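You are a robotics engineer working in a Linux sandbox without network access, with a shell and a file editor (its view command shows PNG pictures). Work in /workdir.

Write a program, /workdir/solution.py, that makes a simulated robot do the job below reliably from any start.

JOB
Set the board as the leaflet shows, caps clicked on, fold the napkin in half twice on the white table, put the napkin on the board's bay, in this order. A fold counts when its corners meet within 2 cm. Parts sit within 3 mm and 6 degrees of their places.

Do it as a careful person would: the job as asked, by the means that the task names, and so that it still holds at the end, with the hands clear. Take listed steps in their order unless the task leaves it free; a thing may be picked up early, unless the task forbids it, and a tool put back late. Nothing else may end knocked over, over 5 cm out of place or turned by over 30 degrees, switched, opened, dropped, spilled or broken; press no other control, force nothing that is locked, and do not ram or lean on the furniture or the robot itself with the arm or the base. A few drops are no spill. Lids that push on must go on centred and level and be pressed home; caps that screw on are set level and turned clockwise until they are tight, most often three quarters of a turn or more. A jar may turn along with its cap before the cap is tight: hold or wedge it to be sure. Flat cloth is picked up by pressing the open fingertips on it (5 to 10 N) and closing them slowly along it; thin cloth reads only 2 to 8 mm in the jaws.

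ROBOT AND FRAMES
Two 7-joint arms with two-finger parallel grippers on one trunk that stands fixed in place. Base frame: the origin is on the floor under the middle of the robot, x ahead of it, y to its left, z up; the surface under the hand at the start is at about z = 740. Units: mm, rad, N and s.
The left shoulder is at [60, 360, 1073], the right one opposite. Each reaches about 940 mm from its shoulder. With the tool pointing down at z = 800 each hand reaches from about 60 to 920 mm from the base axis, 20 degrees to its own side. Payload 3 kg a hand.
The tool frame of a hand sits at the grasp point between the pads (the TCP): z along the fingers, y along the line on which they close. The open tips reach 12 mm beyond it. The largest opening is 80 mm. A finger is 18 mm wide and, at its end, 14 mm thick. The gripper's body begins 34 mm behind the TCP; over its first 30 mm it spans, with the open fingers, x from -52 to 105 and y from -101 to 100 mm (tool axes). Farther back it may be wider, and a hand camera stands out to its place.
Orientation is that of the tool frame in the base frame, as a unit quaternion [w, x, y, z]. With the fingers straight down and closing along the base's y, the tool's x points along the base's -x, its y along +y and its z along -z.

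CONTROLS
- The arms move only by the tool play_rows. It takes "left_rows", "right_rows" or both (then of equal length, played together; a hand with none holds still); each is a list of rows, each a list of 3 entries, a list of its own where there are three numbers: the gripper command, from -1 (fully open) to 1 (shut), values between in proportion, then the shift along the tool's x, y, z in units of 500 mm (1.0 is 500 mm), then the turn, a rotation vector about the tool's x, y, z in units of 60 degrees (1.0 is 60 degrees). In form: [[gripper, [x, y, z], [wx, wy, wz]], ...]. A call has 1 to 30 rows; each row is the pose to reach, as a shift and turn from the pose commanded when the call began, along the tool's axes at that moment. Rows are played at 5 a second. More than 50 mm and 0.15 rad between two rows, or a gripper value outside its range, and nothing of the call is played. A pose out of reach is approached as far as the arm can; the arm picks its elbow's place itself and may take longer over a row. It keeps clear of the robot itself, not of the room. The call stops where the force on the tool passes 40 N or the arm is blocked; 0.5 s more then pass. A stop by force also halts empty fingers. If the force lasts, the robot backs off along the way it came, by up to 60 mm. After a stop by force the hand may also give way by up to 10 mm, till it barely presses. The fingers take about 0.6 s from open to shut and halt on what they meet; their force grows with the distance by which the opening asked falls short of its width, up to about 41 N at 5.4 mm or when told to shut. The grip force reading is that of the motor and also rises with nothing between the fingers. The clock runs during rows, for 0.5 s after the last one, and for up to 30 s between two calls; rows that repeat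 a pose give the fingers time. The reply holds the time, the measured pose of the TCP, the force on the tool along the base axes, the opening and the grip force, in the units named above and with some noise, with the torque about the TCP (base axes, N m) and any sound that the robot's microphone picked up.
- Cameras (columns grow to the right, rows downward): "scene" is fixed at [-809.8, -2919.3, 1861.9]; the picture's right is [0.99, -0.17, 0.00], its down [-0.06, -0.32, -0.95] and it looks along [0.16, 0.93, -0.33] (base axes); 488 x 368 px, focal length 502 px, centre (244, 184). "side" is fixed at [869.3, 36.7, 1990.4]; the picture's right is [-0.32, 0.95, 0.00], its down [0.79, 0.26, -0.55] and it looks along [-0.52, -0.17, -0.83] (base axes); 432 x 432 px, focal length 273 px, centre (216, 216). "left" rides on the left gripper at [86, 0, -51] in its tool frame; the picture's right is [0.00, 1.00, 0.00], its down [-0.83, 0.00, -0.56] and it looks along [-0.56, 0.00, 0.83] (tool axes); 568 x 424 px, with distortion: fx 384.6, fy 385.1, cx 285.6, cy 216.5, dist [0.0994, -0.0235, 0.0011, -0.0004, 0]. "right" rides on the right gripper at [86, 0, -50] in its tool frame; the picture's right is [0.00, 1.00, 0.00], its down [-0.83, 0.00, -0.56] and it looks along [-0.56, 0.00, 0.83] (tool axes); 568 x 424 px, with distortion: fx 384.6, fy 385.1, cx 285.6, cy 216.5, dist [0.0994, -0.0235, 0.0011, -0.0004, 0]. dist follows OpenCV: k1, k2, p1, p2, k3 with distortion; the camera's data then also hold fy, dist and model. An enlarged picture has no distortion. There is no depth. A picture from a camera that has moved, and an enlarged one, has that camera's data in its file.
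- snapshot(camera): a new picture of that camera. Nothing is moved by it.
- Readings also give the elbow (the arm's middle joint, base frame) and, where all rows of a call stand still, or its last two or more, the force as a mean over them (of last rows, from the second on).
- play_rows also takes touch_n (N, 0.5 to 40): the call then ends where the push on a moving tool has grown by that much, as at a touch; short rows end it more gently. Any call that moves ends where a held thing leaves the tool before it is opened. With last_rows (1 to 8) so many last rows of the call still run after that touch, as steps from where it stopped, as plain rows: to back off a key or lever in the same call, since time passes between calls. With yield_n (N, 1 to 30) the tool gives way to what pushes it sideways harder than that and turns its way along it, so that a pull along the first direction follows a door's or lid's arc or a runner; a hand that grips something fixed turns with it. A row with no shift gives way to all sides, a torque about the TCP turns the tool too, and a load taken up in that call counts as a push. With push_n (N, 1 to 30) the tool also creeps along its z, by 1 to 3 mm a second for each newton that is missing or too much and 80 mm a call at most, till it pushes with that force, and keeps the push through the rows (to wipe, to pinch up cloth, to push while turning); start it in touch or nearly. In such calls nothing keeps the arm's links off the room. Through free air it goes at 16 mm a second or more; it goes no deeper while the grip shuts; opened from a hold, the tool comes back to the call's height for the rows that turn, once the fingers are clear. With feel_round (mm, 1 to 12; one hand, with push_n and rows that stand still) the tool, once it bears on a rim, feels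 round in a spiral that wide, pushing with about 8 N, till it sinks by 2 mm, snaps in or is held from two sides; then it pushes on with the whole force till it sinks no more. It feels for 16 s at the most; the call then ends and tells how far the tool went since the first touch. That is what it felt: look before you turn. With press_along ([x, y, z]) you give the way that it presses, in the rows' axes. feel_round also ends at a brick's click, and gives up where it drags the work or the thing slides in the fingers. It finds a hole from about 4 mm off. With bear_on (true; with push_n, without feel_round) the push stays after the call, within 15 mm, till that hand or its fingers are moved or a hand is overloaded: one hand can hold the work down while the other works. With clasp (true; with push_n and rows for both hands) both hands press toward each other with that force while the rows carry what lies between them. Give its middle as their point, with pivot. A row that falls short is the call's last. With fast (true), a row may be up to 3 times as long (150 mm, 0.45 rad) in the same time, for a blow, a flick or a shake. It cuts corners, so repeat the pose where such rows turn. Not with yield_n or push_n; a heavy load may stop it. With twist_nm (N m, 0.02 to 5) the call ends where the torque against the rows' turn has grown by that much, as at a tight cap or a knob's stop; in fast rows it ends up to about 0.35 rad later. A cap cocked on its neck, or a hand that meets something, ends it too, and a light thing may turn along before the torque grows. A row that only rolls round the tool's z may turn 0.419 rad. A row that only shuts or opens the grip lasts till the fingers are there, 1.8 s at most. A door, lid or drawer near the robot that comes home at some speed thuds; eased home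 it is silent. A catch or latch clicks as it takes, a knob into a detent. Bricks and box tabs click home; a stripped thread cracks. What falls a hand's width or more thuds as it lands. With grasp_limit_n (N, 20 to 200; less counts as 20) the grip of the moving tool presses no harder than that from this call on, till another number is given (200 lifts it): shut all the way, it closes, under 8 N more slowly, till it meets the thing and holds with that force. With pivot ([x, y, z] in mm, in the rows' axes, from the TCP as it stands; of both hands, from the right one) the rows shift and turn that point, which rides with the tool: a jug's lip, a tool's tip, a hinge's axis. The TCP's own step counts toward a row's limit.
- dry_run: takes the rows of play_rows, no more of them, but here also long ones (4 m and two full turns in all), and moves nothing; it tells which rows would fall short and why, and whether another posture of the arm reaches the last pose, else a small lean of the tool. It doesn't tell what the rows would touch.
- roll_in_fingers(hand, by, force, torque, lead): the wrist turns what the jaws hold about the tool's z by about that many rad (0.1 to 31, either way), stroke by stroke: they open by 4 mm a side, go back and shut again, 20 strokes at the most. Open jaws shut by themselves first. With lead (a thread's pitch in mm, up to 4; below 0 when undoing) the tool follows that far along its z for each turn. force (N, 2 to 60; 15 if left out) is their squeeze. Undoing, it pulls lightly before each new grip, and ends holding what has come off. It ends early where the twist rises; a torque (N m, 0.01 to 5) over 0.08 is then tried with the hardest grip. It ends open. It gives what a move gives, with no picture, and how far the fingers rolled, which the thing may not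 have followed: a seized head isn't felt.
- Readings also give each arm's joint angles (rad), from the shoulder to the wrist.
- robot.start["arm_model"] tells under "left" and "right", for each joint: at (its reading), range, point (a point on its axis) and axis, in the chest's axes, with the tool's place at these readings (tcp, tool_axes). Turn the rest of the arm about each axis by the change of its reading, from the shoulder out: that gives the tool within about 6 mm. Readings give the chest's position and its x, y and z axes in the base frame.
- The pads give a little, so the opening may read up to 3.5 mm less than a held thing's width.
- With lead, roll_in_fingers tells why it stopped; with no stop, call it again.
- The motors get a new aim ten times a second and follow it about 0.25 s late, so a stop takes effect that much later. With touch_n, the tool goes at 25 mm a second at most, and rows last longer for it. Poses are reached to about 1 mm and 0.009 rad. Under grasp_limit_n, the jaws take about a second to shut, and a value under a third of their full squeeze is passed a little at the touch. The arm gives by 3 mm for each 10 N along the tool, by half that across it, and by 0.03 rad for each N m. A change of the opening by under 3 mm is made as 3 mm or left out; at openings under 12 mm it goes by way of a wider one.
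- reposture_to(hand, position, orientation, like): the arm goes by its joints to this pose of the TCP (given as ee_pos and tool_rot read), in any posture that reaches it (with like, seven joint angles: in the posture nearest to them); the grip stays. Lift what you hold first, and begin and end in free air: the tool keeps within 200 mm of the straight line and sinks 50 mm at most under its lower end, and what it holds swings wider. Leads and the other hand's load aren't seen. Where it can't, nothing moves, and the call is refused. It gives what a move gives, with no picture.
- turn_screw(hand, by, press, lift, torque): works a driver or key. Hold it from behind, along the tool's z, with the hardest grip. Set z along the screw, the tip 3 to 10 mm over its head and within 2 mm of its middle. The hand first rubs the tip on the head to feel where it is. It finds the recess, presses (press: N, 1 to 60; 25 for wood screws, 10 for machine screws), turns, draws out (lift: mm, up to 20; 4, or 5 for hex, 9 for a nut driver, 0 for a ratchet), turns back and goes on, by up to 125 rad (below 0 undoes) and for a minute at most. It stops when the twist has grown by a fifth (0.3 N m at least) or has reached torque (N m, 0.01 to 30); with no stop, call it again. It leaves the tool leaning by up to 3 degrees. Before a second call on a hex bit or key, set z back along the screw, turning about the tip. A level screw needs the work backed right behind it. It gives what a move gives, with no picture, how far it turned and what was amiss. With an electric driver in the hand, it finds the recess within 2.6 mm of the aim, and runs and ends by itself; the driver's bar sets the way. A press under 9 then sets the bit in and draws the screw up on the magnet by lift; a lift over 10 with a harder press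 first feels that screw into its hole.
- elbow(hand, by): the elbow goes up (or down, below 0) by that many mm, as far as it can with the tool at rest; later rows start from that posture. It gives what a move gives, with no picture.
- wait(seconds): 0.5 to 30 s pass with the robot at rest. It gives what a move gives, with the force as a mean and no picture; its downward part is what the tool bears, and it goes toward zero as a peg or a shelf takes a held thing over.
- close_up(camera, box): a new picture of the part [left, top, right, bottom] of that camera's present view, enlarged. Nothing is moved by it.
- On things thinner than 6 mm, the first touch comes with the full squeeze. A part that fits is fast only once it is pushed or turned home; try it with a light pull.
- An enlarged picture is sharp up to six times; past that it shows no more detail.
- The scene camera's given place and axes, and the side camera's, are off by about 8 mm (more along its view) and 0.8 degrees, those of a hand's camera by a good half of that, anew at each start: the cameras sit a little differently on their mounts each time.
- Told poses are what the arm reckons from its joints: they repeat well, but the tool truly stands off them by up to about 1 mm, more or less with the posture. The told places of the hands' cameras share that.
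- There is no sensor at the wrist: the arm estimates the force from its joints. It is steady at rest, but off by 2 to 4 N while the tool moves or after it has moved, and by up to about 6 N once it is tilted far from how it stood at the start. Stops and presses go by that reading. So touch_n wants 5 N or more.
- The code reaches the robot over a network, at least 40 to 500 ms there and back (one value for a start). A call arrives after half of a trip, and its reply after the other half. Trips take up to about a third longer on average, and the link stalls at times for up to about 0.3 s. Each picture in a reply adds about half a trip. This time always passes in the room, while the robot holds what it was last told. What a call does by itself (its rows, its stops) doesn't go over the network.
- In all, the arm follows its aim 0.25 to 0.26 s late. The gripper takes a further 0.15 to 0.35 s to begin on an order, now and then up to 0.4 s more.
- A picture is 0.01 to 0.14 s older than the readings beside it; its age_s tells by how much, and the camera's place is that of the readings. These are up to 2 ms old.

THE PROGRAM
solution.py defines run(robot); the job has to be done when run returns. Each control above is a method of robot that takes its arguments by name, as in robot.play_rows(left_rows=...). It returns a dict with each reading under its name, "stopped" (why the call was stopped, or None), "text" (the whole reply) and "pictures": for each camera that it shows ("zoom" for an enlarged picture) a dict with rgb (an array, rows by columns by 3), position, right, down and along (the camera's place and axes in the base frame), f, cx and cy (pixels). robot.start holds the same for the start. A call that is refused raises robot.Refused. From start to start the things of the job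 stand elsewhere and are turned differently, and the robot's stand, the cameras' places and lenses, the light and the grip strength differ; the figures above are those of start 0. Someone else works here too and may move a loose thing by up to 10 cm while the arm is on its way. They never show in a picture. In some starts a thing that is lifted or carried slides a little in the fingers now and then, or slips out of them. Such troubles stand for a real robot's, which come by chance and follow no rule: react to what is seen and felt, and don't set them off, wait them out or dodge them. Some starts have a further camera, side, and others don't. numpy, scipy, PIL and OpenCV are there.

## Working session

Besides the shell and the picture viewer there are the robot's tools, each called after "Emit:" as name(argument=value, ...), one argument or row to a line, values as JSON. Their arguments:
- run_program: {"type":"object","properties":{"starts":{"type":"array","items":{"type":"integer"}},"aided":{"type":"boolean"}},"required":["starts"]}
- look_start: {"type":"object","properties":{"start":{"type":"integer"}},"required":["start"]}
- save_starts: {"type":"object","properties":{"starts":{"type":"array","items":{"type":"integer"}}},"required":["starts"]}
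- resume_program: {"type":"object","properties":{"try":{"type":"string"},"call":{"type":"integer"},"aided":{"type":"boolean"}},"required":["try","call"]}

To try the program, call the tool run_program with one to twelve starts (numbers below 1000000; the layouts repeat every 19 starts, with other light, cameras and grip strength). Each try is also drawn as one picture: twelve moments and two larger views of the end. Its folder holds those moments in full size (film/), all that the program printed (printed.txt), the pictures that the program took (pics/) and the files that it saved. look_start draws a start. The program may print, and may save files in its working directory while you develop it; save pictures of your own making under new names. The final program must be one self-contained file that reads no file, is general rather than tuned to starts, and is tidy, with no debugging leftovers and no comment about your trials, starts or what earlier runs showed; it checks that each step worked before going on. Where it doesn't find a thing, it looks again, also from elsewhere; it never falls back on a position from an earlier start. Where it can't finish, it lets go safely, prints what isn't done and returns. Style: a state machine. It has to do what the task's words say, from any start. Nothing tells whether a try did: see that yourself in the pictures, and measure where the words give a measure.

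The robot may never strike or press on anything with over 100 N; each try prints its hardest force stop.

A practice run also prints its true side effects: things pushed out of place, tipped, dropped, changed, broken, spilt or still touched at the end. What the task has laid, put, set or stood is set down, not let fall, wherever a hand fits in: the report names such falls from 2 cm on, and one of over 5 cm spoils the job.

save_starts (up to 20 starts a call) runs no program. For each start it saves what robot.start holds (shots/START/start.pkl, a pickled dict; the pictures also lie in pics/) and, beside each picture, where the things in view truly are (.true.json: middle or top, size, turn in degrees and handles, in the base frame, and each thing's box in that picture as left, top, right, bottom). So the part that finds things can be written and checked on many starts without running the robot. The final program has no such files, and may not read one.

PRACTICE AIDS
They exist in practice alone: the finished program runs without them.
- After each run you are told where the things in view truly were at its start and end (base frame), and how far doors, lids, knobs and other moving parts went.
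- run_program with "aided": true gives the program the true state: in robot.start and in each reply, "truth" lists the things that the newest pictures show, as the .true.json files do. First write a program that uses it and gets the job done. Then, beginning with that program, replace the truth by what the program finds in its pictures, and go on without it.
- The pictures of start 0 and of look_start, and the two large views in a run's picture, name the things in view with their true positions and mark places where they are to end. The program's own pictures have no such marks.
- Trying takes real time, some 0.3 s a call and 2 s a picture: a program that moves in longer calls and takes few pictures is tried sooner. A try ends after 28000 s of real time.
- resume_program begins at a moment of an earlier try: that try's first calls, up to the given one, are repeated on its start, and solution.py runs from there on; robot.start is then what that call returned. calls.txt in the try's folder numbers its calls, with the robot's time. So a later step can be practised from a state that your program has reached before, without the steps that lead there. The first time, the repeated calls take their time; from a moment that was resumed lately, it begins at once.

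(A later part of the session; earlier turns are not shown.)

```bash
cd /workdir; ls; wc -l src/*.py; cat build.sh; cat src/00_head.py src/10_arms.py
```

```text
all_truth.txt
base0.py
base1.py
build.sh
cal0.py
cl.py
core.py
cp.py
cs.py
cv.py
debug.py
dev.py
ds.py
ed.py
exp.py
exp2.py
exp3.py
exp4.py
exp5.py
exp6.py
exp7.py
exp8.py
exp9.py
exp_cloth.py
h_cloth.py
h_track.py
h_var.py
lay.py
lg.sh
mont.py
mounts.pkl
par.py
pics
runs
shots
sn.py
solution.py
src
src_v2
src_v3
st.sh
start0
t1.py
t10.py
t11.py
t12.py
t13.py
t14.py
t15.py
t2.py
t3.py
t4.py
t5.py
t6.py
t7.py
t8.py
t9.py
t_cal.py
t_col.py
t_det.py
t_fit.py
t_ring.py
v
vl.py
zm.py
   58 src/00_head.py
  167 src/10_arms.py
   91 src/20_view.py
  149 src/30_board.py
  301 src/40_parts.py
  132 src/50_room.py
   63 src/60_cloth.py
  142 src/70_work.py
  460 src/75_setting.py
  178 src/80_folding.py
   53 src/90_job.py
 1794 total
#!/bin/bash
# build.sh final | build.sh [hook files]
cd /workdir; cat src/*.py > core.py
if [ "$1" = final ]; then cp core.py solution.py; else
python - "$@" <<'P'
import sys,re
s=open('core.py').read(); names=''.join('return self.%s\n'%n for n in set(re.findall(r'return self\.(\w+)\n',s)))
open('solution.py','w').write(s+'\nSOURCE = %r\n'%names+open('debug.py').read()+''.join(open(f).read() for f in sys.argv[1:]))
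P
fi; python -c "import solution"
"""Set a martini board as its leaflet shows, fold a napkin twice and lay it in the board's bay.

Lengths are in mm and angles in degrees, in the robot's base frame unless said otherwise.
"""
from collections import Counter
from dataclasses import dataclass

import cv2
import numpy as np
from scipy.optimize import least_squares
from scipy.spatial.transform import Rotation

TABLE = 740.0
UP = np.array([0.0, 0.0, 1.0])


def vec(*values):
    return np.array(values, float)


def norm(v):
    return np.linalg.norm(v, axis=-1)


def unit(v):
    return v / np.maximum(norm(v), 1e-9)[..., None]


def turn(axis, degrees):
    return Rotation.from_euler(axis, degrees, degrees=True).as_matrix()


def heading(v):
    return float(np.degrees(np.arctan2(v[1], v[0])))


def level(degrees):
    """The level unit vector with that heading."""
    return turn("z", degrees)[:, 0]


def circle(axis, radius):
    """Points on a circle round an axis through the origin."""
    return radius * np.array([level(angle)[:2] for angle in range(0, 360, 20)]) @ np.linalg.svd(axis[None])[2][1:]


def grid(*axes):
    return np.stack(np.meshgrid(*axes, indexing="ij"), -1).reshape(-1, len(axes))


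def span(reach, step):
    return np.arange(-reach, reach + step / 2, step)


class Failed(Exception):
    """A step did not work."""


# ---------------------------------------------------------------- the arms
#
# A pose is (x, y, z, yaw, tilt, roll) of the grasp point. With all angles zero the fingers point
# down and close along y, the camera towards the robot; a positive tilt lowers the camera.

HANDS = ("right", "left")
SHOULDERS = {"right": vec(60, -360, 1073), "left": vec(60, 360, 1073)}
YAW_RANGE = {"right": (-105, 190), "left": (-190, 105)}     # from the arm's own heading
PARKED = {"right": vec(420, -580, 1040, 0, 0, 0), "left": vec(420, 580, 1040, 0, 0, 0)}
DOWN = np.diag([-1.0, 1.0, -1.0])
CAMERA = vec(86, 0, -50)
CAMERA_SLANT = 34.0
OPEN = 80.0
STRETCH = (215.0, 712.0)


class Dropped(Failed):
    """What the hand held has left it."""


def pose_of(point, yaw=0.0, tilt=0.0, roll=0.0):
    return vec(*point, yaw, tilt, roll)


def axes_of(pose):
    return Rotation.from_euler("ZYX", [pose[3], -pose[4], pose[5]], degrees=True).as_matrix() @ DOWN


def shifted(pose, shift):
    return pose + vec(*shift, 0, 0, 0)


def at_height(pose, z):
    return vec(*pose[:2], z, *pose[3:])


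def other(hand):
    return HANDS[1 - HANDS.index(hand)]


def arm_heading(hand, point):
    return heading(point[:2] - SHOULDERS[hand][:2])


def stretch(hand, pose):
    """The distance from the shoulder to the wrist."""
    fingers = axes_of(pose)[:, 2]
    flange = pose[:3] - 207 * fingers - SHOULDERS[hand]
    along = flange @ fingers
    return float(np.hypot(along, norm(flange - along * fingers) - 88))


def strain(hand, pose, margin):
    """By how much the arm is stretched or folded too far, with a margin."""
    length = stretch(hand, pose)
    return max(0.0, length + margin - STRETCH[1], STRETCH[0] + margin - length)


def nearer_hand(point):
    return "left" if point[1] > 0 else "right"


def free_yaws(hand, point):
    return arm_heading(hand, point) + np.arange(*YAW_RANGE[hand], 5)


def in_steps(starts, paths, step, swing=7.5):
    """Cut paths of equally many poses into equally many rows; also tells each row's goal."""
    fine, goals, last = {hand: [] for hand in paths}, [], dict(starts)
    for i in range(len(next(iter(paths.values())))):
        changes = {hand: path[i] - last[hand] for hand, path in paths.items()}
        count = int(np.ceil(max(max(norm(c[:3]) / step, norm(c[3:]) / swing, 0.1) for c in changes.values())))
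        for hand, change in changes.items():
            fine[hand] += [last[hand] + change * (k + 1) / count for k in range(count)]
            last[hand] = paths[hand][i]
        goals += [i] * count
    return fine, goals


class Arms:
    """The robot's controls in terms of poses."""

    def __init__(self, robot):
        self.robot = robot
        self.reading = robot.start
        self.yaws = {hand: 0.0 for hand in HANDS}
        self.openings = {hand: OPEN for hand in HANDS}
        self.clicks = 0

    def pose(self, hand):
        w, x, y, z = self.reading[f"{hand}_tool_rot"]
        axes = Rotation.from_quat([x, y, z, w]).as_matrix()
        yaw, pitch, roll = Rotation.from_matrix(axes @ DOWN).as_euler("ZYX", degrees=True)
        self.yaws[hand] += (yaw - self.yaws[hand] + 180) % 360 - 180
        return pose_of(self.reading[f"{hand}_ee_pos"], self.yaws[hand], -pitch, roll)

    def width(self, hand):
        return self.reading[f"{hand}_grip_width"]

    def rows(self, hand, poses, openings=None):
        now = self.pose(hand)
        axes = axes_of(now)
        openings = [self.openings[hand]] * len(poses) if openings is None else openings
        return [[float(1 - 2 * opening / OPEN), (axes.T @ (pose[:3] - now[:3]) / 500).tolist(),
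                 (Rotation.from_matrix(axes.T @ axes_of(pose)).as_rotvec() / np.radians(60)).tolist()]
                for pose, opening in zip(poses, openings)]

    def play(self, rows, **options):
        """Play rows for some hands; returns why they stopped, or an empty text."""
        self.reading = self.robot.play_rows(**{f"{hand}_rows": r for hand, r in rows.items()}, **options)
        self.clicks += any(sound in str(self.reading.get("heard")) for sound in ("snap", "click"))
        return self.reading["stopped"] or ""

    def follow(self, paths, step=45.0, cloth=False, **options):
        """Move the hands through their lists of poses together; returns whether a touch ended it."""
        for _ in range(40):
            fine, goals = in_steps({hand: self.pose(hand) for hand in paths}, paths, step)
            count = min(len(goals), 24)
            stop = self.play({hand: self.rows(hand, poses[:count]) for hand, poses in fine.items()}, **options)
            if "left the tool" in stop:
                if not cloth:
                    raise Dropped("it slipped out of the fingers")
                hand = next(iter(paths))
                count = int(np.argmin(norm(np.array(fine[hand][:count])[:, :3] - self.pose(hand)[:3]))) + 1
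            elif "passed its limit" in stop or "blocked" in stop:
                raise Failed(f"the arm met something ({stop})")
            elif stop:
                return True
            elif "out of reach" in self.reading["text"]:
                for hand, poses in fine.items():
                    miss = self.pose(hand) - poses[count - 1]
                    if norm(miss[:3]) > 8 or norm(miss[3:]) > 5:
                        raise Failed(f"the {hand} hand cannot reach its goal")
            if count == len(goals):
                return False
            paths = {hand: path[goals[count]:] for hand, path in paths.items()}
        raise Failed("the move does not come to its end")

    def move(self, hand, *poses, **options):
        return self.follow({hand: poses}, **options)

    def grip(self, hands, *openings, **options):
        """Open or shut the fingers through the given openings, with the hands at rest."""
        hands = [hands] if isinstance(hands, str) else hands
        rows = [[float(1 - 2 * opening / OPEN), [0, 0, 0], [0, 0, 0]] for opening in openings]
        self.openings.update({hand: openings[-1] for hand in hands})
        return self.play({hand: rows for hand in hands}, **options)

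    def settle(self, hand):
        self.grip(hand, *[self.openings[hand]] * 2)

    def shift(self, hand, shift, **options):
        return self.move(hand, shifted(self.pose(hand), shift), **options)

    def can_follow(self, hand, poses):
        coarse = in_steps({hand: self.pose(hand)}, {hand: poses}, 400, 80)[0][hand]
        try:
            return "short" not in self.robot.dry_run(**{f"{hand}_rows": self.rows(hand, coarse)})["text"]
        except self.robot.Refused:
            return False

    def picture(self, hand, box=None):
        if box is None:
            return self.robot.snapshot(camera=hand)["pictures"][hand]
        return self.robot.close_up(camera=hand, box=box)["pictures"]["zoom"]
```

```bash
cd /workdir; cat src/20_view.py src/30_board.py
```

```text
# ---------------------------------------------------------------- pictures

class View:
    """A hand camera's picture, with the camera's mounting error taken out.

    mount: shift along the camera's axes (mm), turn about them (mrad), focal error (per mille).
    """

    def __init__(self, picture, mount):
        self.picture = picture
        self.rgb = picture["rgb"].astype(np.float32)
        self.height, self.width = self.rgb.shape[:2]
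        u, _, vt = np.linalg.svd(np.stack([picture[k] for k in ("right", "down", "along")], 1))
        self.told_axes = u @ vt
        self.remount(mount)
        self.slopes = {}

    def remount(self, mount):
        p = self.picture
        self.eye = p["position"] + self.told_axes @ mount[:3]
        self.axes = self.told_axes @ Rotation.from_rotvec(mount[3:6] / 1000).as_matrix()
        self.focal = vec(p["f"], p.get("fy", p["f"])) * (1 + mount[6] / 1000)

    def project(self, points):
        local = (points - self.eye) @ self.axes
        depth = np.maximum(local[..., 2], 1.0)
        x, y = local[..., 0] / depth, local[..., 1] / depth
        if "dist" in self.picture:
            k1, k2, p1, p2, k3 = self.picture["dist"]
            rr = np.minimum(x * x + y * y, 2.0)
            k = 1 + rr * (k1 + rr * (k2 + rr * k3))
            x, y = (x * k + 2 * p1 * x * y + p2 * (rr + 2 * x * x),
                    y * k + p1 * (rr + 2 * y * y) + 2 * p2 * x * y)
        return np.stack([x, y], -1) * self.focal + vec(self.picture["cx"], self.picture["cy"])

    def shows(self, pixels):
        """Which pixels lie inside the picture and clear of the open fingers."""
        u, v = pixels[..., 0], pixels[..., 1]
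        inside = (u > 3) & (u < self.width - 4) & (v > 3) & (v < self.height - 4)
        x = (u - self.picture["cx"]) / self.focal[0]
        y = (v - self.picture["cy"]) / self.focal[1]
        return inside & ~((y > 0.27) & (abs(x) > 0.27))

    def scale(self, point):
        """Pixels per mm at a point."""
        return self.focal[0] / max((point - self.eye) @ self.axes[:, 2], 1.0)

    def box(self, points, margin):
        """The part of the picture that holds the points, with a margin in mm."""
        pixels = self.project(points)
        pad = margin * self.scale(points.mean(0))
        low, high = pixels.min(0) - pad, pixels.max(0) + pad
        size = vec(self.width, self.height)
        half = size * np.clip(((high - low) / size).max(), 1 / 6, 1) / 2
        middle = np.clip((low + high) / 2, half, size - half)
        return [int(round(v)) for v in (*(middle - half), *(middle + half))]

    def normals(self, points, tangents):
        """Where points of a curve fall in the picture, and the curve's normals there."""
        pixels = self.project(points)
        along = unit(self.project(points + 0.2 * tangents) - pixels)
        return pixels, np.stack([along[..., 1], -along[..., 0]], -1)

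    def edge_strength(self, points, tangents, blur):
        """How clear an edge runs along each point of a curve (0 to 1), and which points are in view."""
        blur = round(1.25 ** round(np.log(max(blur, 0.8)) / np.log(1.25)), 1)
        if blur not in self.slopes:
            soft = cv2.GaussianBlur(np.log(self.rgb + 30), (0, 0), blur)
            self.slopes[blur] = [cv2.Sobel(soft, cv2.CV_32F, *d, scale=blur / 8) for d in ((1, 0), (0, 1))]
        pixels, normals = self.normals(points, tangents)
        du, dv = (sample(s, pixels) for s in self.slopes[blur])
        across = norm(du * normals[..., :1] + dv * normals[..., 1:])
        along = norm(du * normals[..., 1:] - dv * normals[..., :1])
        clear = np.maximum(across - along, 0)
        seen = self.shows(pixels)
        return seen * clear / (clear + 0.1), seen

    def flat(self, image, xs, ys, z):
        """An image of this view laid on the level plane z (rows along x), and where it is valid."""
        pixels = self.project(grid(xs, ys, [z]).reshape(len(xs), len(ys), 3))
        return sample(image, pixels), self.shows(pixels)


def sample(image, pixels):
    """The image's values at pixels given in an array of any shape."""
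    flat = pixels.reshape(-1, 2).astype(np.float32)
    rows = np.resize(flat, (len(flat) // 1024 + 1, 1024, 2))
    values = cv2.remap(image, rows, None, cv2.INTER_LINEAR, borderMode=cv2.BORDER_REPLICATE)
    return values.reshape(-1, *image.shape[2:])[:len(flat)].reshape(pixels.shape[:-1] + image.shape[2:])


# ---------------------------------------------------------------- the board

BOARD_HALF = vec(167.5, 105.0)
BOARD_TOP = TABLE + 21.5
BAY = (-160.0, 30.4, 97.4)
BAY_MIDDLE = vec(-65.0, 0.0)
BAY_FLOOR = TABLE + 13
RECESS_FLOOR = TABLE + 13
RECESSES = {"cup": (125.0, -62.0, 27.0), "glass": (125.0, 65.0, 28.0),
            "dish": (66.0, 5.0, 22.6), "atomiser": (57.7, -74.0, 11.3)}


def on_board(board, x, y, z=BOARD_TOP):
    """A point given in the axes of the board, whose pose is (x, y, heading)."""
    return vec(board[0], board[1], z) + turn("z", board[2]) @ vec(x, y, 0)


def in_board_axes(board, points):
    return (points[..., :2] - board[:2]) @ turn("z", board[2])[:2, :2]


def ground(board, points):
    """The height of the table or the board under the points."""
    x, y = np.moveaxis(in_board_axes(board, points), -1, 0)
    sunk = (x > BAY[0]) & (x < BAY[1]) & (abs(y) < BAY[2])
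    on_it = (abs(x) < BOARD_HALF[0]) & (abs(y) < BOARD_HALF[1])
    return np.where(sunk, BAY_FLOOR, np.where(on_it, BOARD_TOP, TABLE))


def board_edges(board, eye):
    """Points and tangents of the board's edges in its own axes, and which are on its outline."""
    a, b = BOARD_HALF
    eye = turn("z", -board[2]) @ (eye - vec(board[0], board[1], 0))
    outer = [(a, -b), (a, b), (-a, b), (-a, -b)]
    inner = [(BAY[1], -BAY[2]), (BAY[1], BAY[2]), (BAY[0], BAY[2]), (BAY[0], -BAY[2])]
    side_shows = [eye[0] > a, eye[1] > b, eye[0] < -a, eye[1] < -b]
    points, tangents = [], []
    steps = np.linspace(0.03, 0.97, 40)[:, None]
    for corners in (outer, inner):
        for i in range(4):
            z = TABLE + 0.5 if corners is outer and side_shows[i] else BOARD_TOP
            start, end = vec(*corners[i], z), vec(*corners[(i + 1) % 4], z)
            points.append(start + steps * (end - start))
            tangents.append(np.tile(unit(end - start), (len(steps), 1)))
    angles = np.linspace(0, 2 * np.pi, 40, endpoint=False)
    outward = np.stack([np.cos(angles), np.sin(angles), 0 * angles], 1)
    for x, y, radius in RECESSES.values():
        points.append(vec(x, y, BOARD_TOP) + radius * outward)
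        tangents.append(np.cross(UP, outward))
    points = np.concatenate(points)
    return points, np.concatenate(tangents), np.arange(len(points)) < 4 * len(steps)


def to_base(board, points):
    return points @ turn("z", board[2]).T + vec(board[0], board[1], 0)


def search_board(views):
    """The rough pose of a dark oblong of the board's size on a light ground, and how well it shows."""
    step = 4.0
    xs, ys = np.arange(50, 1150, step), np.arange(-800, 800, step)
    total, count = 0.0, 0.0
    for view in views:
        red, green, blue = np.moveaxis(cv2.GaussianBlur(view.rgb, (0, 0), 1.5), -1, 0)
        cloth = (red > 1.7 * green) & (green < 1.12 * blue)
        shade = np.log(np.where(cloth, np.percentile(green, 90), green) + 10)
        shade, valid = view.flat(np.float32(shade), xs, ys, BOARD_TOP - 4)
        total, count = total + shade * valid, count + valid
    known = np.float32(count > 0)
    shade = np.float32(total / np.maximum(count, 1))
    offsets = grid(span(220, step), span(220, step))
    side = len(span(220, step))
    best = (-1.0, None)
    for angle in span(30, 3):
        local = offsets @ turn("z", angle)[:2, :2]
        contrasts = []
        for axis, sign in ((0, 1), (0, -1), (1, 1), (1, -1)):
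            out = sign * local[:, axis] - BOARD_HALF[axis]
            beside = abs(local[:, 1 - axis]) < BOARD_HALF[1 - axis]
            means = []
            for band in ((out > 3) & (out < 16), (out < -3) & (out > -16)):
                kernel = np.float32(band & beside).reshape(side, side) / (band & beside).sum()
                seen = cv2.filter2D(known, -1, kernel)
                means.append(np.where(seen > 0.4, cv2.filter2D(shade, -1, kernel) / np.maximum(seen, 0.4), np.nan))
            contrasts.append(np.tanh(np.nan_to_num(means[0] - means[1])))
        score = np.mean(contrasts, 0)
        i, j = np.unravel_index(score.argmax(), score.shape)
        if score[i, j] > best[0]:
            best = (float(score[i, j]), vec(xs[i], ys[j], angle))
    return best[1], best[0]


def rising_edges(view, points, tangents, reach):
    """For each point of the board's edges: the strongest dark-to-light step outward, within reach."""
    pixels, normals = view.normals(points, tangents)
    outward = view.project(points + 0.2 * np.cross(tangents, UP)) - pixels
    normals = normals * np.sign((normals * outward).sum(1))[:, None]
    offsets = span(np.ceil(reach) + 1, 0.5)
    lines = pixels[:, None] + normals[:, None] * offsets[:, None]
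    sideways = np.stack([-normals[:, 1], normals[:, 0]], 1)[:, None]
    grey = cv2.GaussianBlur(view.rgb.mean(2), (0, 0), 0.7)
    values = np.mean([sample(grey, lines + k * sideways) for k in span(2, 1)], 0)
    rise = values[:, 2:] - values[:, :-2]
    rows, peak = np.arange(len(rise)), rise[:, 1:-1].argmax(1) + 1
    before, top, after = (rise[rows, peak + k] for k in (-1, 0, 1))
    shift = offsets[peak + 1] + 0.25 * (before - after) / np.minimum(before - 2 * top + after, -1e-6)
    good = view.shows(pixels) & (top >= before) & (top >= after) & (top > 0.08 * values.mean(1) + 1)
    return (pixels + normals * shift[:, None])[good], normals[good], good


def fit_board(views, board, mount=None, reaches=(14, 6, 3, 1.5, 1)):
    """Fit the board's pose to its edges, and with a first guess of it the camera's mount too.

    Returns the pose, the mount and the share of the edge points in view that fit.
    """
    guess = np.r_[board, [] if mount is None else mount]
    start = guess.copy()
    slack = vec(100, 100, 30, 10, 10, 18, 25, 25, 25, 20)[:len(guess)]
    share = 0.0
    for reach in reaches:
        matches, in_view = [], 0
        for view in views:
            points, tangents, outline = board_edges(guess, view.eye)
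            if reach > 4:
                points, tangents = points[outline], tangents[outline]
            placed = to_base(guess, points)
            pixels_per_mm = view.focal[0] / (view.eye[2] - BOARD_TOP)
            found, normals, good = rising_edges(
                view, placed, tangents @ turn("z", guess[2]).T, max(2, reach * pixels_per_mm))
            matches.append((view, points[good], found, normals, pixels_per_mm))
            in_view += view.shows(view.project(placed)).sum()

        def misses(values):
            out = []
            for view, points, found, normals, pixels_per_mm in matches:
                if mount is not None:
                    view.remount(values[3:])
                out.append(((view.project(to_base(values, points)) - found) * normals).sum(1) / pixels_per_mm)
            return np.concatenate(out)

        def costs(values, scale=max(0.2, reach / 8)):
            scaled = misses(values) / scale
            return np.r_[np.sign(scaled) * np.sqrt(np.log1p(scaled ** 2)), 3 * (values - start) / slack]

        guess = least_squares(costs, guess).x
        share = (abs(misses(guess)) < 0.7).sum() / max(in_view, 30)
    return guess[:3], guess[3:], share
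```

```bash
cd /workdir; cat src/40_parts.py src/50_room.py
```

```text
# ---------------------------------------------------------------- the parts

# Colours after white balance: ranges of hue, saturation and value.
COLOURS = {
    "copper": [((3, 22), (0.54, 1), (0.04, 2))],
    "olive": [((62, 78), (0.42, 1), (0.08, 0.9))],
    "liquid": [((47, 66), (0.12, 0.36), (0.5, 1.3))],
    "green": [((80, 165), (0.2, 1), (0.08, 0.9))],
    "gold": [((34, 50), (0.5, 1), (0.12, 2)), ((36, 85), (0.15, 1), (1.1, 2.5))],
    "wood": [((17, 32), (0.3, 0.68), (0.15, 1.05))],
    "black": [((-60, 300), (0, 0.22), (0, 0.55))],
    "red": [((-25, 2), (0.25, 1), (0.06, 1.2))],
}


@dataclass
class Part:
    """A solid of revolution, measured from the middle of its foot."""
    name: str
    profile: list       # (radius, height) up its outside
    rings: list         # (radius, height) of the circles that show as edges
    patches: list       # (colour, height, radius) of discs that show that colour from above
    grip_height: float
    host: str = ""      # the part that takes it, if not a recess of the board
    seat_z: float = RECESS_FLOOR        # height of its foot when it is home
    depth: float = 8.5                  # how far it sinks into its seat
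    click_force: float = 0.0
    clear: bool = False
    least_match: float = 0.28           # below this, what a close picture shows is not the part
    slants: tuple = (0.0,)              # by how much its axis rises when it lies

    @property
    def height(self):
        return self.profile[-1][1]

    @property
    def radius(self):
        return max(r for r, _ in self.profile)

    @property
    def steady(self):
        """The lean from which it surely comes back to stand."""
        return 0.55 * np.degrees(np.arctan2(self.profile[0][0], 0.55 * self.height))

    def radius_at(self, height):
        radii, heights = np.transpose(self.profile)
        return np.interp(height, heights, radii, left=0, right=0)

    def resting(self, axis):
        """The place with that axis in which it touches the level 0, with its middle over the origin."""
        radii, heights = np.transpose(self.profile)
        rise = (radii * norm(axis[:2]) - (heights - self.height / 2) * axis[2]).max()
        return Place(rise * UP - self.height / 2 * axis, axis)

    def resting_places(self, headings):
        lying = [turn("z", a) @ turn("y", -slant)[:, 0] for a in headings for slant in self.slants]
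        return [self.resting(axis) for axis in [UP, -UP] + lying]


@dataclass
class Place:
    """Where a part's foot is, and which way its top points."""
    foot: np.ndarray
    axis: np.ndarray

    def point(self, height):
        return self.foot + height * self.axis

    @property
    def upright(self):
        return self.axis[2] > 0.99


# In the leaflet's order.
PARTS = {part.name: part for part in [
    Part("cup", [(26, 0), (28, 42)], [(25.3, 0.5), (27.9, 42), (26.4, 42)], [("copper", 42, 24)], 30,
         slants=(2.7,)),
    Part("carafe", [(20.3, 0), (20.3, 47), (8.5, 67), (8.5, 88)], [(20.4, 2), (18.5, 45.5), (8.4, 88), (6.5, 88)],
         [("liquid", 44.5, 16)], 78, host="cup", seat_z=RECESS_FLOOR + 4, depth=38, clear=True),
    Part("stopper", [(5, 0), (6, 2), (6, 12), (11, 12.1), (11, 22), (9, 24)],
         [(5.3, 0.4), (11, 12.1), (11, 22), (9, 24)], [("wood", 23, 9)], 20,
         host="carafe", seat_z=RECESS_FLOOR + 81, depth=12, click_force=26, least_match=0.2,
         slants=(0.0, 26.3)),
    Part("glass", [(27, 0), (27, 2), (3.5, 8), (3.5, 55), (19, 65), (29, 87), (29, 112)],
         [(28.7, 112.2), (27.5, 112.2), (26.8, 1)], [], 98, clear=True),
    Part("dish", [(21.6, 0), (21.6, 6), (24, 27)], [(23.9, 27), (20.6, 0.6)], [("olive", 20, 13)], 25),
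    Part("atomiser", [(10.3, 0), (10.3, 58), (7.5, 58.1), (7.5, 67), (5, 67.1), (5, 77)],
         [(10.3, 0), (10.3, 14.4), (10.3, 46.4), (10.3, 57.4), (7.5, 58.1), (7.5, 65.9), (5, 75.9)],
         [("gold", 70, 4), ("green", 54, 10)], 49),
    Part("cap", [(10.4, 0), (10.4, 23), (9.4, 24)], [(8.2, 0), (10.4, 0.8), (10.4, 23.5), (9.4, 24.5)],
         [("gold", 22, 9)], 19, host="atomiser", seat_z=RECESS_FLOOR + 58, depth=19, click_force=15),
]}


def colour_mask(view, white, colour):
    hsv = cv2.cvtColor(np.float32(cv2.GaussianBlur(view.rgb, (0, 0), 0.8) / white), cv2.COLOR_RGB2HSV)
    hsv[..., 0] = (hsv[..., 0] + 60) % 360 - 60
    masks = [cv2.inRange(hsv, *map(tuple, np.float64(ranges).T)) for ranges in COLOURS[colour]]
    return np.float32(np.any(masks, 0))


def table_colour(views, board):
    """The colour in which a camera shows the white table round the board."""
    colours = []
    for view in views:
        points, tangents, outline = board_edges(board, view.eye)
        pixels = view.project(to_base(board, (points + 14 * np.cross(tangents, UP))[outline]))
        colours.append(sample(view.rgb, pixels)[view.shows(pixels)])
    colours = np.concatenate(colours)
    return np.median(colours[colours[:, 1] >= np.median(colours[:, 1])], 0)


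def contour(part, foot, axis, eye):
    """Points and tangents of the part's edges and outline as seen from eye, relative to its foot."""
    rise = (eye - foot) @ axis
    flat = eye - foot - rise * axis
    front = unit(flat + vec(1e-6, 2e-6, 0))
    side = np.cross(axis, front)
    points, tangents = [], []
    for radius, height in part.rings:
        angles = np.linspace(0, 2 * np.pi, int(20 + 1.5 * radius), endpoint=False)[:, None]
        outward = np.cos(angles) * front + np.sin(angles) * side
        points.append(radius * outward + height * axis)
        tangents.append(np.cross(axis, outward))
    for (r0, h0), (r1, h1) in zip(part.profile, part.profile[1:]):
        cosine = (r0 + (r1 - r0) / (h1 - h0) * (rise - h0)) / max(norm(flat), 1e-6)
        count = int((h1 - h0) * norm(flat) / norm(eye - foot) / (3 if part.clear else 2))
        if abs(cosine) < 0.9 and count:
            for sign in (-1, 1):
                outward = cosine * front + sign * np.sqrt(1 - cosine ** 2) * side
                start, end = r0 * outward + h0 * axis, r1 * outward + h1 * axis
                points.append(start + (np.arange(count)[:, None] + 0.5) / count * (end - start))
                tangents.append(np.tile(unit(end - start), (count, 1)))
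    points, tangents = np.concatenate(points), np.concatenate(tangents)
    if part.clear:
        return points, tangents
    rays = points[:, None] + unit(eye - foot - points)[:, None] * np.geomspace(1, 80, 24)[:, None]
    heights = rays @ axis
    hidden = (norm(rays - heights[..., None] * axis) < part.radius_at(heights) - 0.3).any(1)
    return points[~hidden], tangents[~hidden]


def match(view, part, foot, axis, shifts, blur, most=400):
    """How well the part's contour matches the picture for each shift of it; blur is in mm."""
    points, tangents = (a[::1 + len(a) // most] for a in contour(part, foot, axis, view.eye))
    pixels_per_mm = view.scale(foot + axis * part.height / 2)
    strength, seen = view.edge_strength(foot + shifts[:, None] + points, tangents, blur * pixels_per_mm)
    return strength.sum(1) / np.maximum(seen.sum(1), 0.6 * len(points))


def fit_place(view, part, foot, axis=UP, reach=6.0, finest=0.1):
    """Slide the part's contour over the table to where it matches best. Returns the foot and the match."""
    while True:
        step = reach / 6
        shifts = grid(span(reach, step), span(reach, step), [0])
        scores = match(view, part, foot, axis, shifts, max(0.6 * step, 0.2))
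        foot = foot + shifts[scores.argmax()]
        if step <= finest:
            return foot, float(scores.max())
        reach = 1.8 * step


def fit_pose(views, part, foot, axis, shifts, turns, pivot, doubt=0.02):
    """Move the part's contour to where it matches the pictures best.

    It may be shifted by about each of the vectors in shifts, and turned round pivot by about each of the
    rotation vectors in turns (degrees); doubt is the loss in match that going so far costs.
    Returns the foot, the axis and the match.
    """
    moves = np.array([[*shift, 0, 0, 0] for shift in shifts] + [[0, 0, 0, *np.radians(t)] for t in turns])
    noise = np.random.default_rng(0).standard_normal((14, 300, len(moves)))
    noise[:, 0] = 0
    mean, spread = np.zeros(len(moves)), np.eye(len(moves))

    def moved(amounts, points):
        change = np.atleast_2d(amounts @ moves)
        turned = Rotation.from_rotvec(change[:, 3:]).as_matrix()
        return pivot + change[:, None, :3] + (points - pivot) @ turned.transpose(0, 2, 1), turned

    for draws in noise:
        trials = mean + draws @ spread.T
        (there,), (turned,) = moved(mean, foot[None])
        scores = 0.0
        for view in views:
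            points, tangents = contour(part, there[0], turned @ axis, view.eye)
            placed, turnings = moved(trials, foot + points @ turned)
            pixels = view.project(placed)
            blur = min(6.0, 0.3 * np.median(norm(pixels - pixels[0])))
            strength, seen = view.edge_strength(placed, tangents @ turned @ turnings.transpose(0, 2, 1), blur)
            scores = scores + strength.sum(1) / max(seen[0].sum(), 0.3 * len(points)) / len(views)
        best = trials[np.argsort(doubt * (trials ** 2).sum(1) - scores)[:30]]
        spread = np.linalg.cholesky(0.7 * np.cov(best.T) + 0.3 * spread @ spread.T)
        mean = best.mean(0)
    (there,), (turned,) = moved(mean, foot[None])
    return there[0], turned @ axis, float(scores[0])


def disc(radius, step):
    offsets = grid(span(np.ceil(radius / step) * step, step), span(np.ceil(radius / step) * step, step))
    inside = np.float32(norm(offsets) <= radius)
    side = int(np.sqrt(len(inside)))
    return inside.reshape(side, side) / inside.sum()


def likeness(view, white, part, xs, ys, z):
    """For each place on a grid: how much a part standing there at height z agrees with the picture's colours."""
    step = xs[1] - xs[0]
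    if not part.patches:
        radius, height = np.mean(part.rings[:2], 0)
        shade = np.log(view.rgb[..., 1] + 10)
        width = 2 * int(max(2, 1.5 * view.focal[0] / (view.eye[2] - z - height))) + 1
        lines = cv2.morphologyEx(shade, cv2.MORPH_BLACKHAT, np.ones((width, width)))
        lines, valid = view.flat(cv2.dilate(np.tanh(5 * lines), np.ones((3, 3))), xs, ys, z + height)
        angles = np.linspace(0, 2 * np.pi, 200)
        half = int(radius / step) + 2
        ring = np.zeros((2 * half + 1, 2 * half + 1), np.float32)
        ring[tuple(np.int32(np.round(half + radius / step * vec(np.cos(angles), np.sin(angles)))))] = 1
        lines = lines * valid
        return cv2.filter2D(lines, -1, ring / ring.sum()) - cv2.filter2D(lines, -1, disc(radius + 10, step))
    score = 1.0
    for colour, height, radius in part.patches:
        mask, valid = view.flat(colour_mask(view, white, colour), xs, ys, z + height)
        mask = mask * valid
        share = cv2.filter2D(mask, -1, disc(radius, step))
        around = cv2.filter2D(mask, -1, disc(2 * part.radius + 20, step))
        score = score * np.maximum(share - around, 0)
    return score ** (1 / len(part.patches))


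def sightings(view, white, part, xs, ys, z=TABLE):
    """Likely places of a standing part in one picture, as (score, foot)."""
    scores = cv2.GaussianBlur(np.float32(likeness(view, white, part, xs, ys, z)), (0, 0), 0.7)
    peaks = np.argwhere((scores == cv2.dilate(scores, np.ones((13, 13)))) & (scores > 0.12))
    found = []
    for i, j in sorted(peaks, key=lambda p: -scores[tuple(p)])[:5]:
        foot, fit = fit_place(view, part, vec(xs[i], ys[j], z), reach=9.0, finest=0.5)
        found.append((float(scores[i, j]) * fit, foot))
    return found


def tint(views, white, part, middles):
    """How much of the part's own colours the pictures show at these points (0 to 1)."""
    if not part.patches:
        return np.ones(len(middles))
    shares = []
    for view in views:
        mask = np.max([colour_mask(view, white, colour) for colour, _, _ in part.patches], 0)
        if part.patches[0][0] == "wood":
            yellow = np.maximum(view.rgb @ np.float32(vec(0, 1, -1) / white), 0)
            mask = mask * (cv2.blur(yellow, (5, 5)) > 1.4 * cv2.blur(yellow, (121, 121)))
        size = 1 + int(0.7 * max(part.radius, part.height / 2) * view.scale(middles.mean(0)))
        shares.append(sample(cv2.blur(mask, (2 * size, 2 * size)), view.project(middles)))
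    return np.minimum(5 * np.min(shares, 0), 1)


def settled(part, place, board):
    """The place as it must be if the part rests freely on the table or the board; None if it does not."""
    middle = place.point(part.height / 2)
    rest = max(part.resting_places([heading(place.axis)]), key=lambda rest: rest.axis @ place.axis)
    rest = Place(rest.foot + vec(*middle[:2], ground(board, middle)), rest.axis)
    alike = rest.axis @ place.axis > (0.99 if part.height > 25 else 0.97)
    return rest if alike and norm(rest.point(part.height / 2) - middle) < 4 else None


def wrong_way_round(view, cap, place):
    """Whether the end of the cap that faces the camera is open where it should be shut, or the reverse."""
    mouth_shows = (view.eye - place.foot) @ place.axis < 0
    shade = np.log(view.rgb[..., :2].sum(2) + 20)
    end = place.point(0 if mouth_shows else cap.height)
    inside, rim = (sample(shade, view.project(end + circle(place.axis, radius))) for radius in (4.0, 9.0))
    return (np.median(abs(inside - np.median(rim))) > 0.3) != mouth_shows


def scan(views, white, part, board, near, reach):
    """Likely places of a part that may stand or lie anywhere near a point, as (match, place), best first."""
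    step = max(2.5, part.radius / 5)
    spots = vec(*near[:2], 0) + grid(span(reach, step), span(reach, step), [0])
    spots[:, 2] = ground(board, spots)
    tints = tint(views, white, part, spots + min(part.radius, part.height / 2) * UP)
    spots, tints = spots[tints > 0.3], tints[tints > 0.3]
    rough = []
    for tile in np.unique(spots[:, :2] // 70, axis=0):
        inside = (spots[:, :2] // 70 == tile).all(1)
        middle = spots[inside].mean(0)
        for rest in part.resting_places(range(0, 360, 15)):
            scores = tints[inside] * np.mean([match(view, part, middle + rest.foot, rest.axis, spots[inside] - middle,
                                                    0.55 * step, 48) for view in views], 0)
            rough.append((scores.max(), Place(spots[inside][scores.argmax()] + rest.foot, rest.axis)))
    rough.sort(key=lambda guess: -guess[0])
    tried, found = [], []
    for _, place in rough:
        middle = place.point(part.height / 2)
        if len(tried) < 14 and not any(norm(middle - m) < part.radius and place.axis @ a > 0.8 for m, a in tried):
            tried.append((middle, place.axis))
            turns = np.linalg.svd(place.axis[None])[2][1:] * 8
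            foot, axis, score = fit_pose(views, part, place.foot, place.axis, np.eye(3) * 3, turns, middle, 0.004)
            rest = settled(part, Place(foot, axis), board)
            found.append((score, rest) if rest else (0.8 * score, Place(foot, axis)))
    return sorted(found, key=lambda guess: -guess[0])


# ---------------------------------------------------------------- keeping clear

LEAFLET_WIDTH = 420.0


@dataclass
class Obstacle:
    """An upright oblong with rounded corners; with no size of its own it is a cylinder."""
    middle: np.ndarray
    top: float
    half: tuple = (0.0, 0.0)
    angle: float = 0.0
    radius: float = 0.0
    caution: float = 1.0    # the share of the usual margin that is kept from it

    def beside(self, points):
        local = abs((points[..., :2] - self.middle[:2]) @ turn("z", self.angle)[:2, :2]) - self.half
        return norm(np.maximum(local, 0)) + np.minimum(local.max(-1), 0) - self.radius

    def distance(self, points):
        return np.maximum(self.beside(points), points[..., 2] - self.top) / self.caution

    def lift(self, points, margin):
        """How far each point must rise to pass it."""
        margin = margin * self.caution
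        return np.where(self.beside(points) < margin, self.top + margin - points[..., 2], -np.inf)


def board_obstacles(board):
    blocks = [(0, 0, BAY_FLOOR, BOARD_HALF), (99, 0, BOARD_TOP, (68.5, 105)), (-164, 0, BOARD_TOP, (4, 105)),
              (0, 101, BOARD_TOP, (167, 4)), (0, -101, BOARD_TOP, (167, 4))]
    return [Obstacle(on_board(board, x, y), top, half, board[2], caution=0.5) for x, y, top, half in blocks]


def part_obstacles(part, place):
    """Cylinders that hold a part; if it stands, one for each stretch of it that is wider than all above."""
    if not place.upright:
        points = [place.point(height) for height in np.linspace(0, part.height, 5)]
        return [Obstacle(point, point[2] + part.radius, radius=part.radius) for point in points]
    found, widest = [], 0.0
    for (r0, _), (r1, top) in reversed(list(zip(part.profile, part.profile[1:]))):
        if max(r0, r1) > widest:
            widest = max(r0, r1)
            found.append(Obstacle(place.foot, place.foot[2] + top, radius=widest))
    return found


def hand_points(opening):
    """Points on the gripper's fingers, body, camera and wrist, in the tool's axes."""
    points = [grid([-9, 0, 9], vec(-1, 1) * (opening / 2 + out), [z])
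              for z, thick in ((12, 14), (-5, 14), (-22, 26)) for out in (2, thick)]
    points += [grid([-half, 0, half], span(101, 101 / 8), [z]) for z, half in ((-34, 20), (-60, 26), (-95, 31))]
    points += [grid([-52, -38], [-17, 0, 17], [-42, -78]), grid([74, 91, 108], [-13, 0, 13], [-43, -78]),
               grid([40, 57], [0], [-75]), grid([0], [-95, 95], [-120, -155])]
    points += [55 * level(angle)[None] + vec(0, 0, z) for angle in range(0, 360, 30) for z in (-105, -170, -240)]
    return np.concatenate(points)


def clearance(points, obstacles):
    """The least distance from the obstacles of each set of points (the last axis but one)."""
    return np.min([obstacle.distance(points).min(-1) for obstacle in obstacles], 0)


def carried(points, poses):
    """Points in the tool's axes, at each of the poses."""
    return np.array([pose[:3] + points @ axes_of(pose).T for pose in poses])


def route(hand, start, goal, points, obstacles, slope):
    """Poses that take the hand over the obstacles as low as is safe, climbing no steeper than slope."""
    routes = []
    for back in (0, 60, 130):
        corners = [shifted(pose, (-back, 0, 0)) for pose in (start, goal)] if back else []
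        poses = np.array([start] + in_steps({hand: start}, {hand: corners + [goal]}, 19)[0][hand])
        placed = carried(points, poses)
        least = poses[:, 2] + np.max([obstacle.lift(placed, 24).max(-1) for obstacle in obstacles], 0)
        least[[0, -1]] = np.maximum(least[[0, -1]], (start[2], goal[2]))
        way = np.r_[0, np.cumsum(norm(np.diff(poses[:, :2], axis=0)))]
        poses[:, 2] = (least - slope * abs(way[:, None] - way)).max(1)
        routes.append((poses[:, 2].max() + 0.6 * back + 20 * max(strain(hand, pose, 0) for pose in poses), poses))
    poses = min(routes, key=lambda way: way[0])[1]
    bends = [i for i in range(1, len(poses) - 1) if norm(poses[i - 1] - 2 * poses[i] + poses[i + 1]) > 0.5]
    return [poses[0], *poses[bends], poses[-1], goal]


def coloured_obstacles(views, whites, colour, xs, ys, top, least_area):
    """Low things of one colour lying on the table, each as an oblong."""
    votes, seen = 0.0, 0.0
    for view, white in zip(views, whites):
        mask, valid = view.flat(colour_mask(view, white, colour), xs, ys, (TABLE + top) / 2)
        votes, seen = votes + mask * valid, seen + valid
    step = xs[1] - xs[0]
    mask = cv2.morphologyEx(np.uint8(votes > 0.6 * seen), cv2.MORPH_OPEN, np.ones((int(16 / step),) * 2))
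    obstacles = []
    for outline in cv2.findContours(mask, cv2.RETR_EXTERNAL, cv2.CHAIN_APPROX_NONE)[0]:
        if cv2.contourArea(outline) * step ** 2 > least_area:
            middle, size, angle = cv2.minAreaRect(np.float32(np.c_[xs[outline[:, 0, 1]], ys[outline[:, 0, 0]]]))
            obstacles.append(Obstacle(vec(*middle), top, tuple(vec(*size) / 2), angle))
    return obstacles


def leaflet_foot(views, board):
    """The middle and heading of the long dark line on which the leaflet stands behind the board, or None."""
    step = 2.0
    xs, ys = board[0] + np.arange(100, 560, step), board[1] + span(460, step)
    votes, seen = 0.0, 0.0
    for view in views:
        lines = cv2.morphologyEx(np.log(view.rgb[..., 1] + 10), cv2.MORPH_BLACKHAT, np.ones((7, 7)))
        lines, valid = view.flat(cv2.dilate(np.tanh(5 * lines), np.ones((3, 3))), xs, ys, TABLE + 1)
        votes, seen = votes + lines * valid, seen + valid
    lines = np.float32(votes / np.maximum(seen, 1))
    angles, aheads, asides = span(16, 0.5), np.arange(BOARD_HALF[0] + 20, 440, step), span(440, step)
    local = grid(aheads, asides).reshape(len(aheads), len(asides), 2)
    places = np.array([board[:2] + local @ turn("z", angle)[:2, :2].T for angle in angles])
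    cells = (places - vec(xs[0], ys[0])) / step
    scores = np.array([cv2.blur(sample(lines, cell[..., ::-1]), (int(LEAFLET_WIDTH / step) + 1, 1)) for cell in cells])
    scores[:, :, abs(asides) > 200] = 0
    by_distance = scores.max((0, 2))
    if by_distance.max() < 0.35:
        return None
    nearest = int(np.argmax(by_distance > 0.75 * by_distance.max()))
    k, i, j = np.unravel_index(scores[:, nearest:nearest + 4].argmax(), scores[:, nearest:nearest + 4].shape)
    return vec(*places[k, nearest + i, j], angles[k])


def leaflet_obstacles(foot, spare):
    """A leaflet is a tent, 265 high, that leans back from its foot."""
    middle = vec(*foot[:2], 0) + 96 * level(foot[2])
    return [Obstacle(middle, TABLE + 265 * (i + 1) / 8, (99 - 12 * i, LEAFLET_WIDTH / 2 + spare), foot[2])
            for i in range(8)]
```

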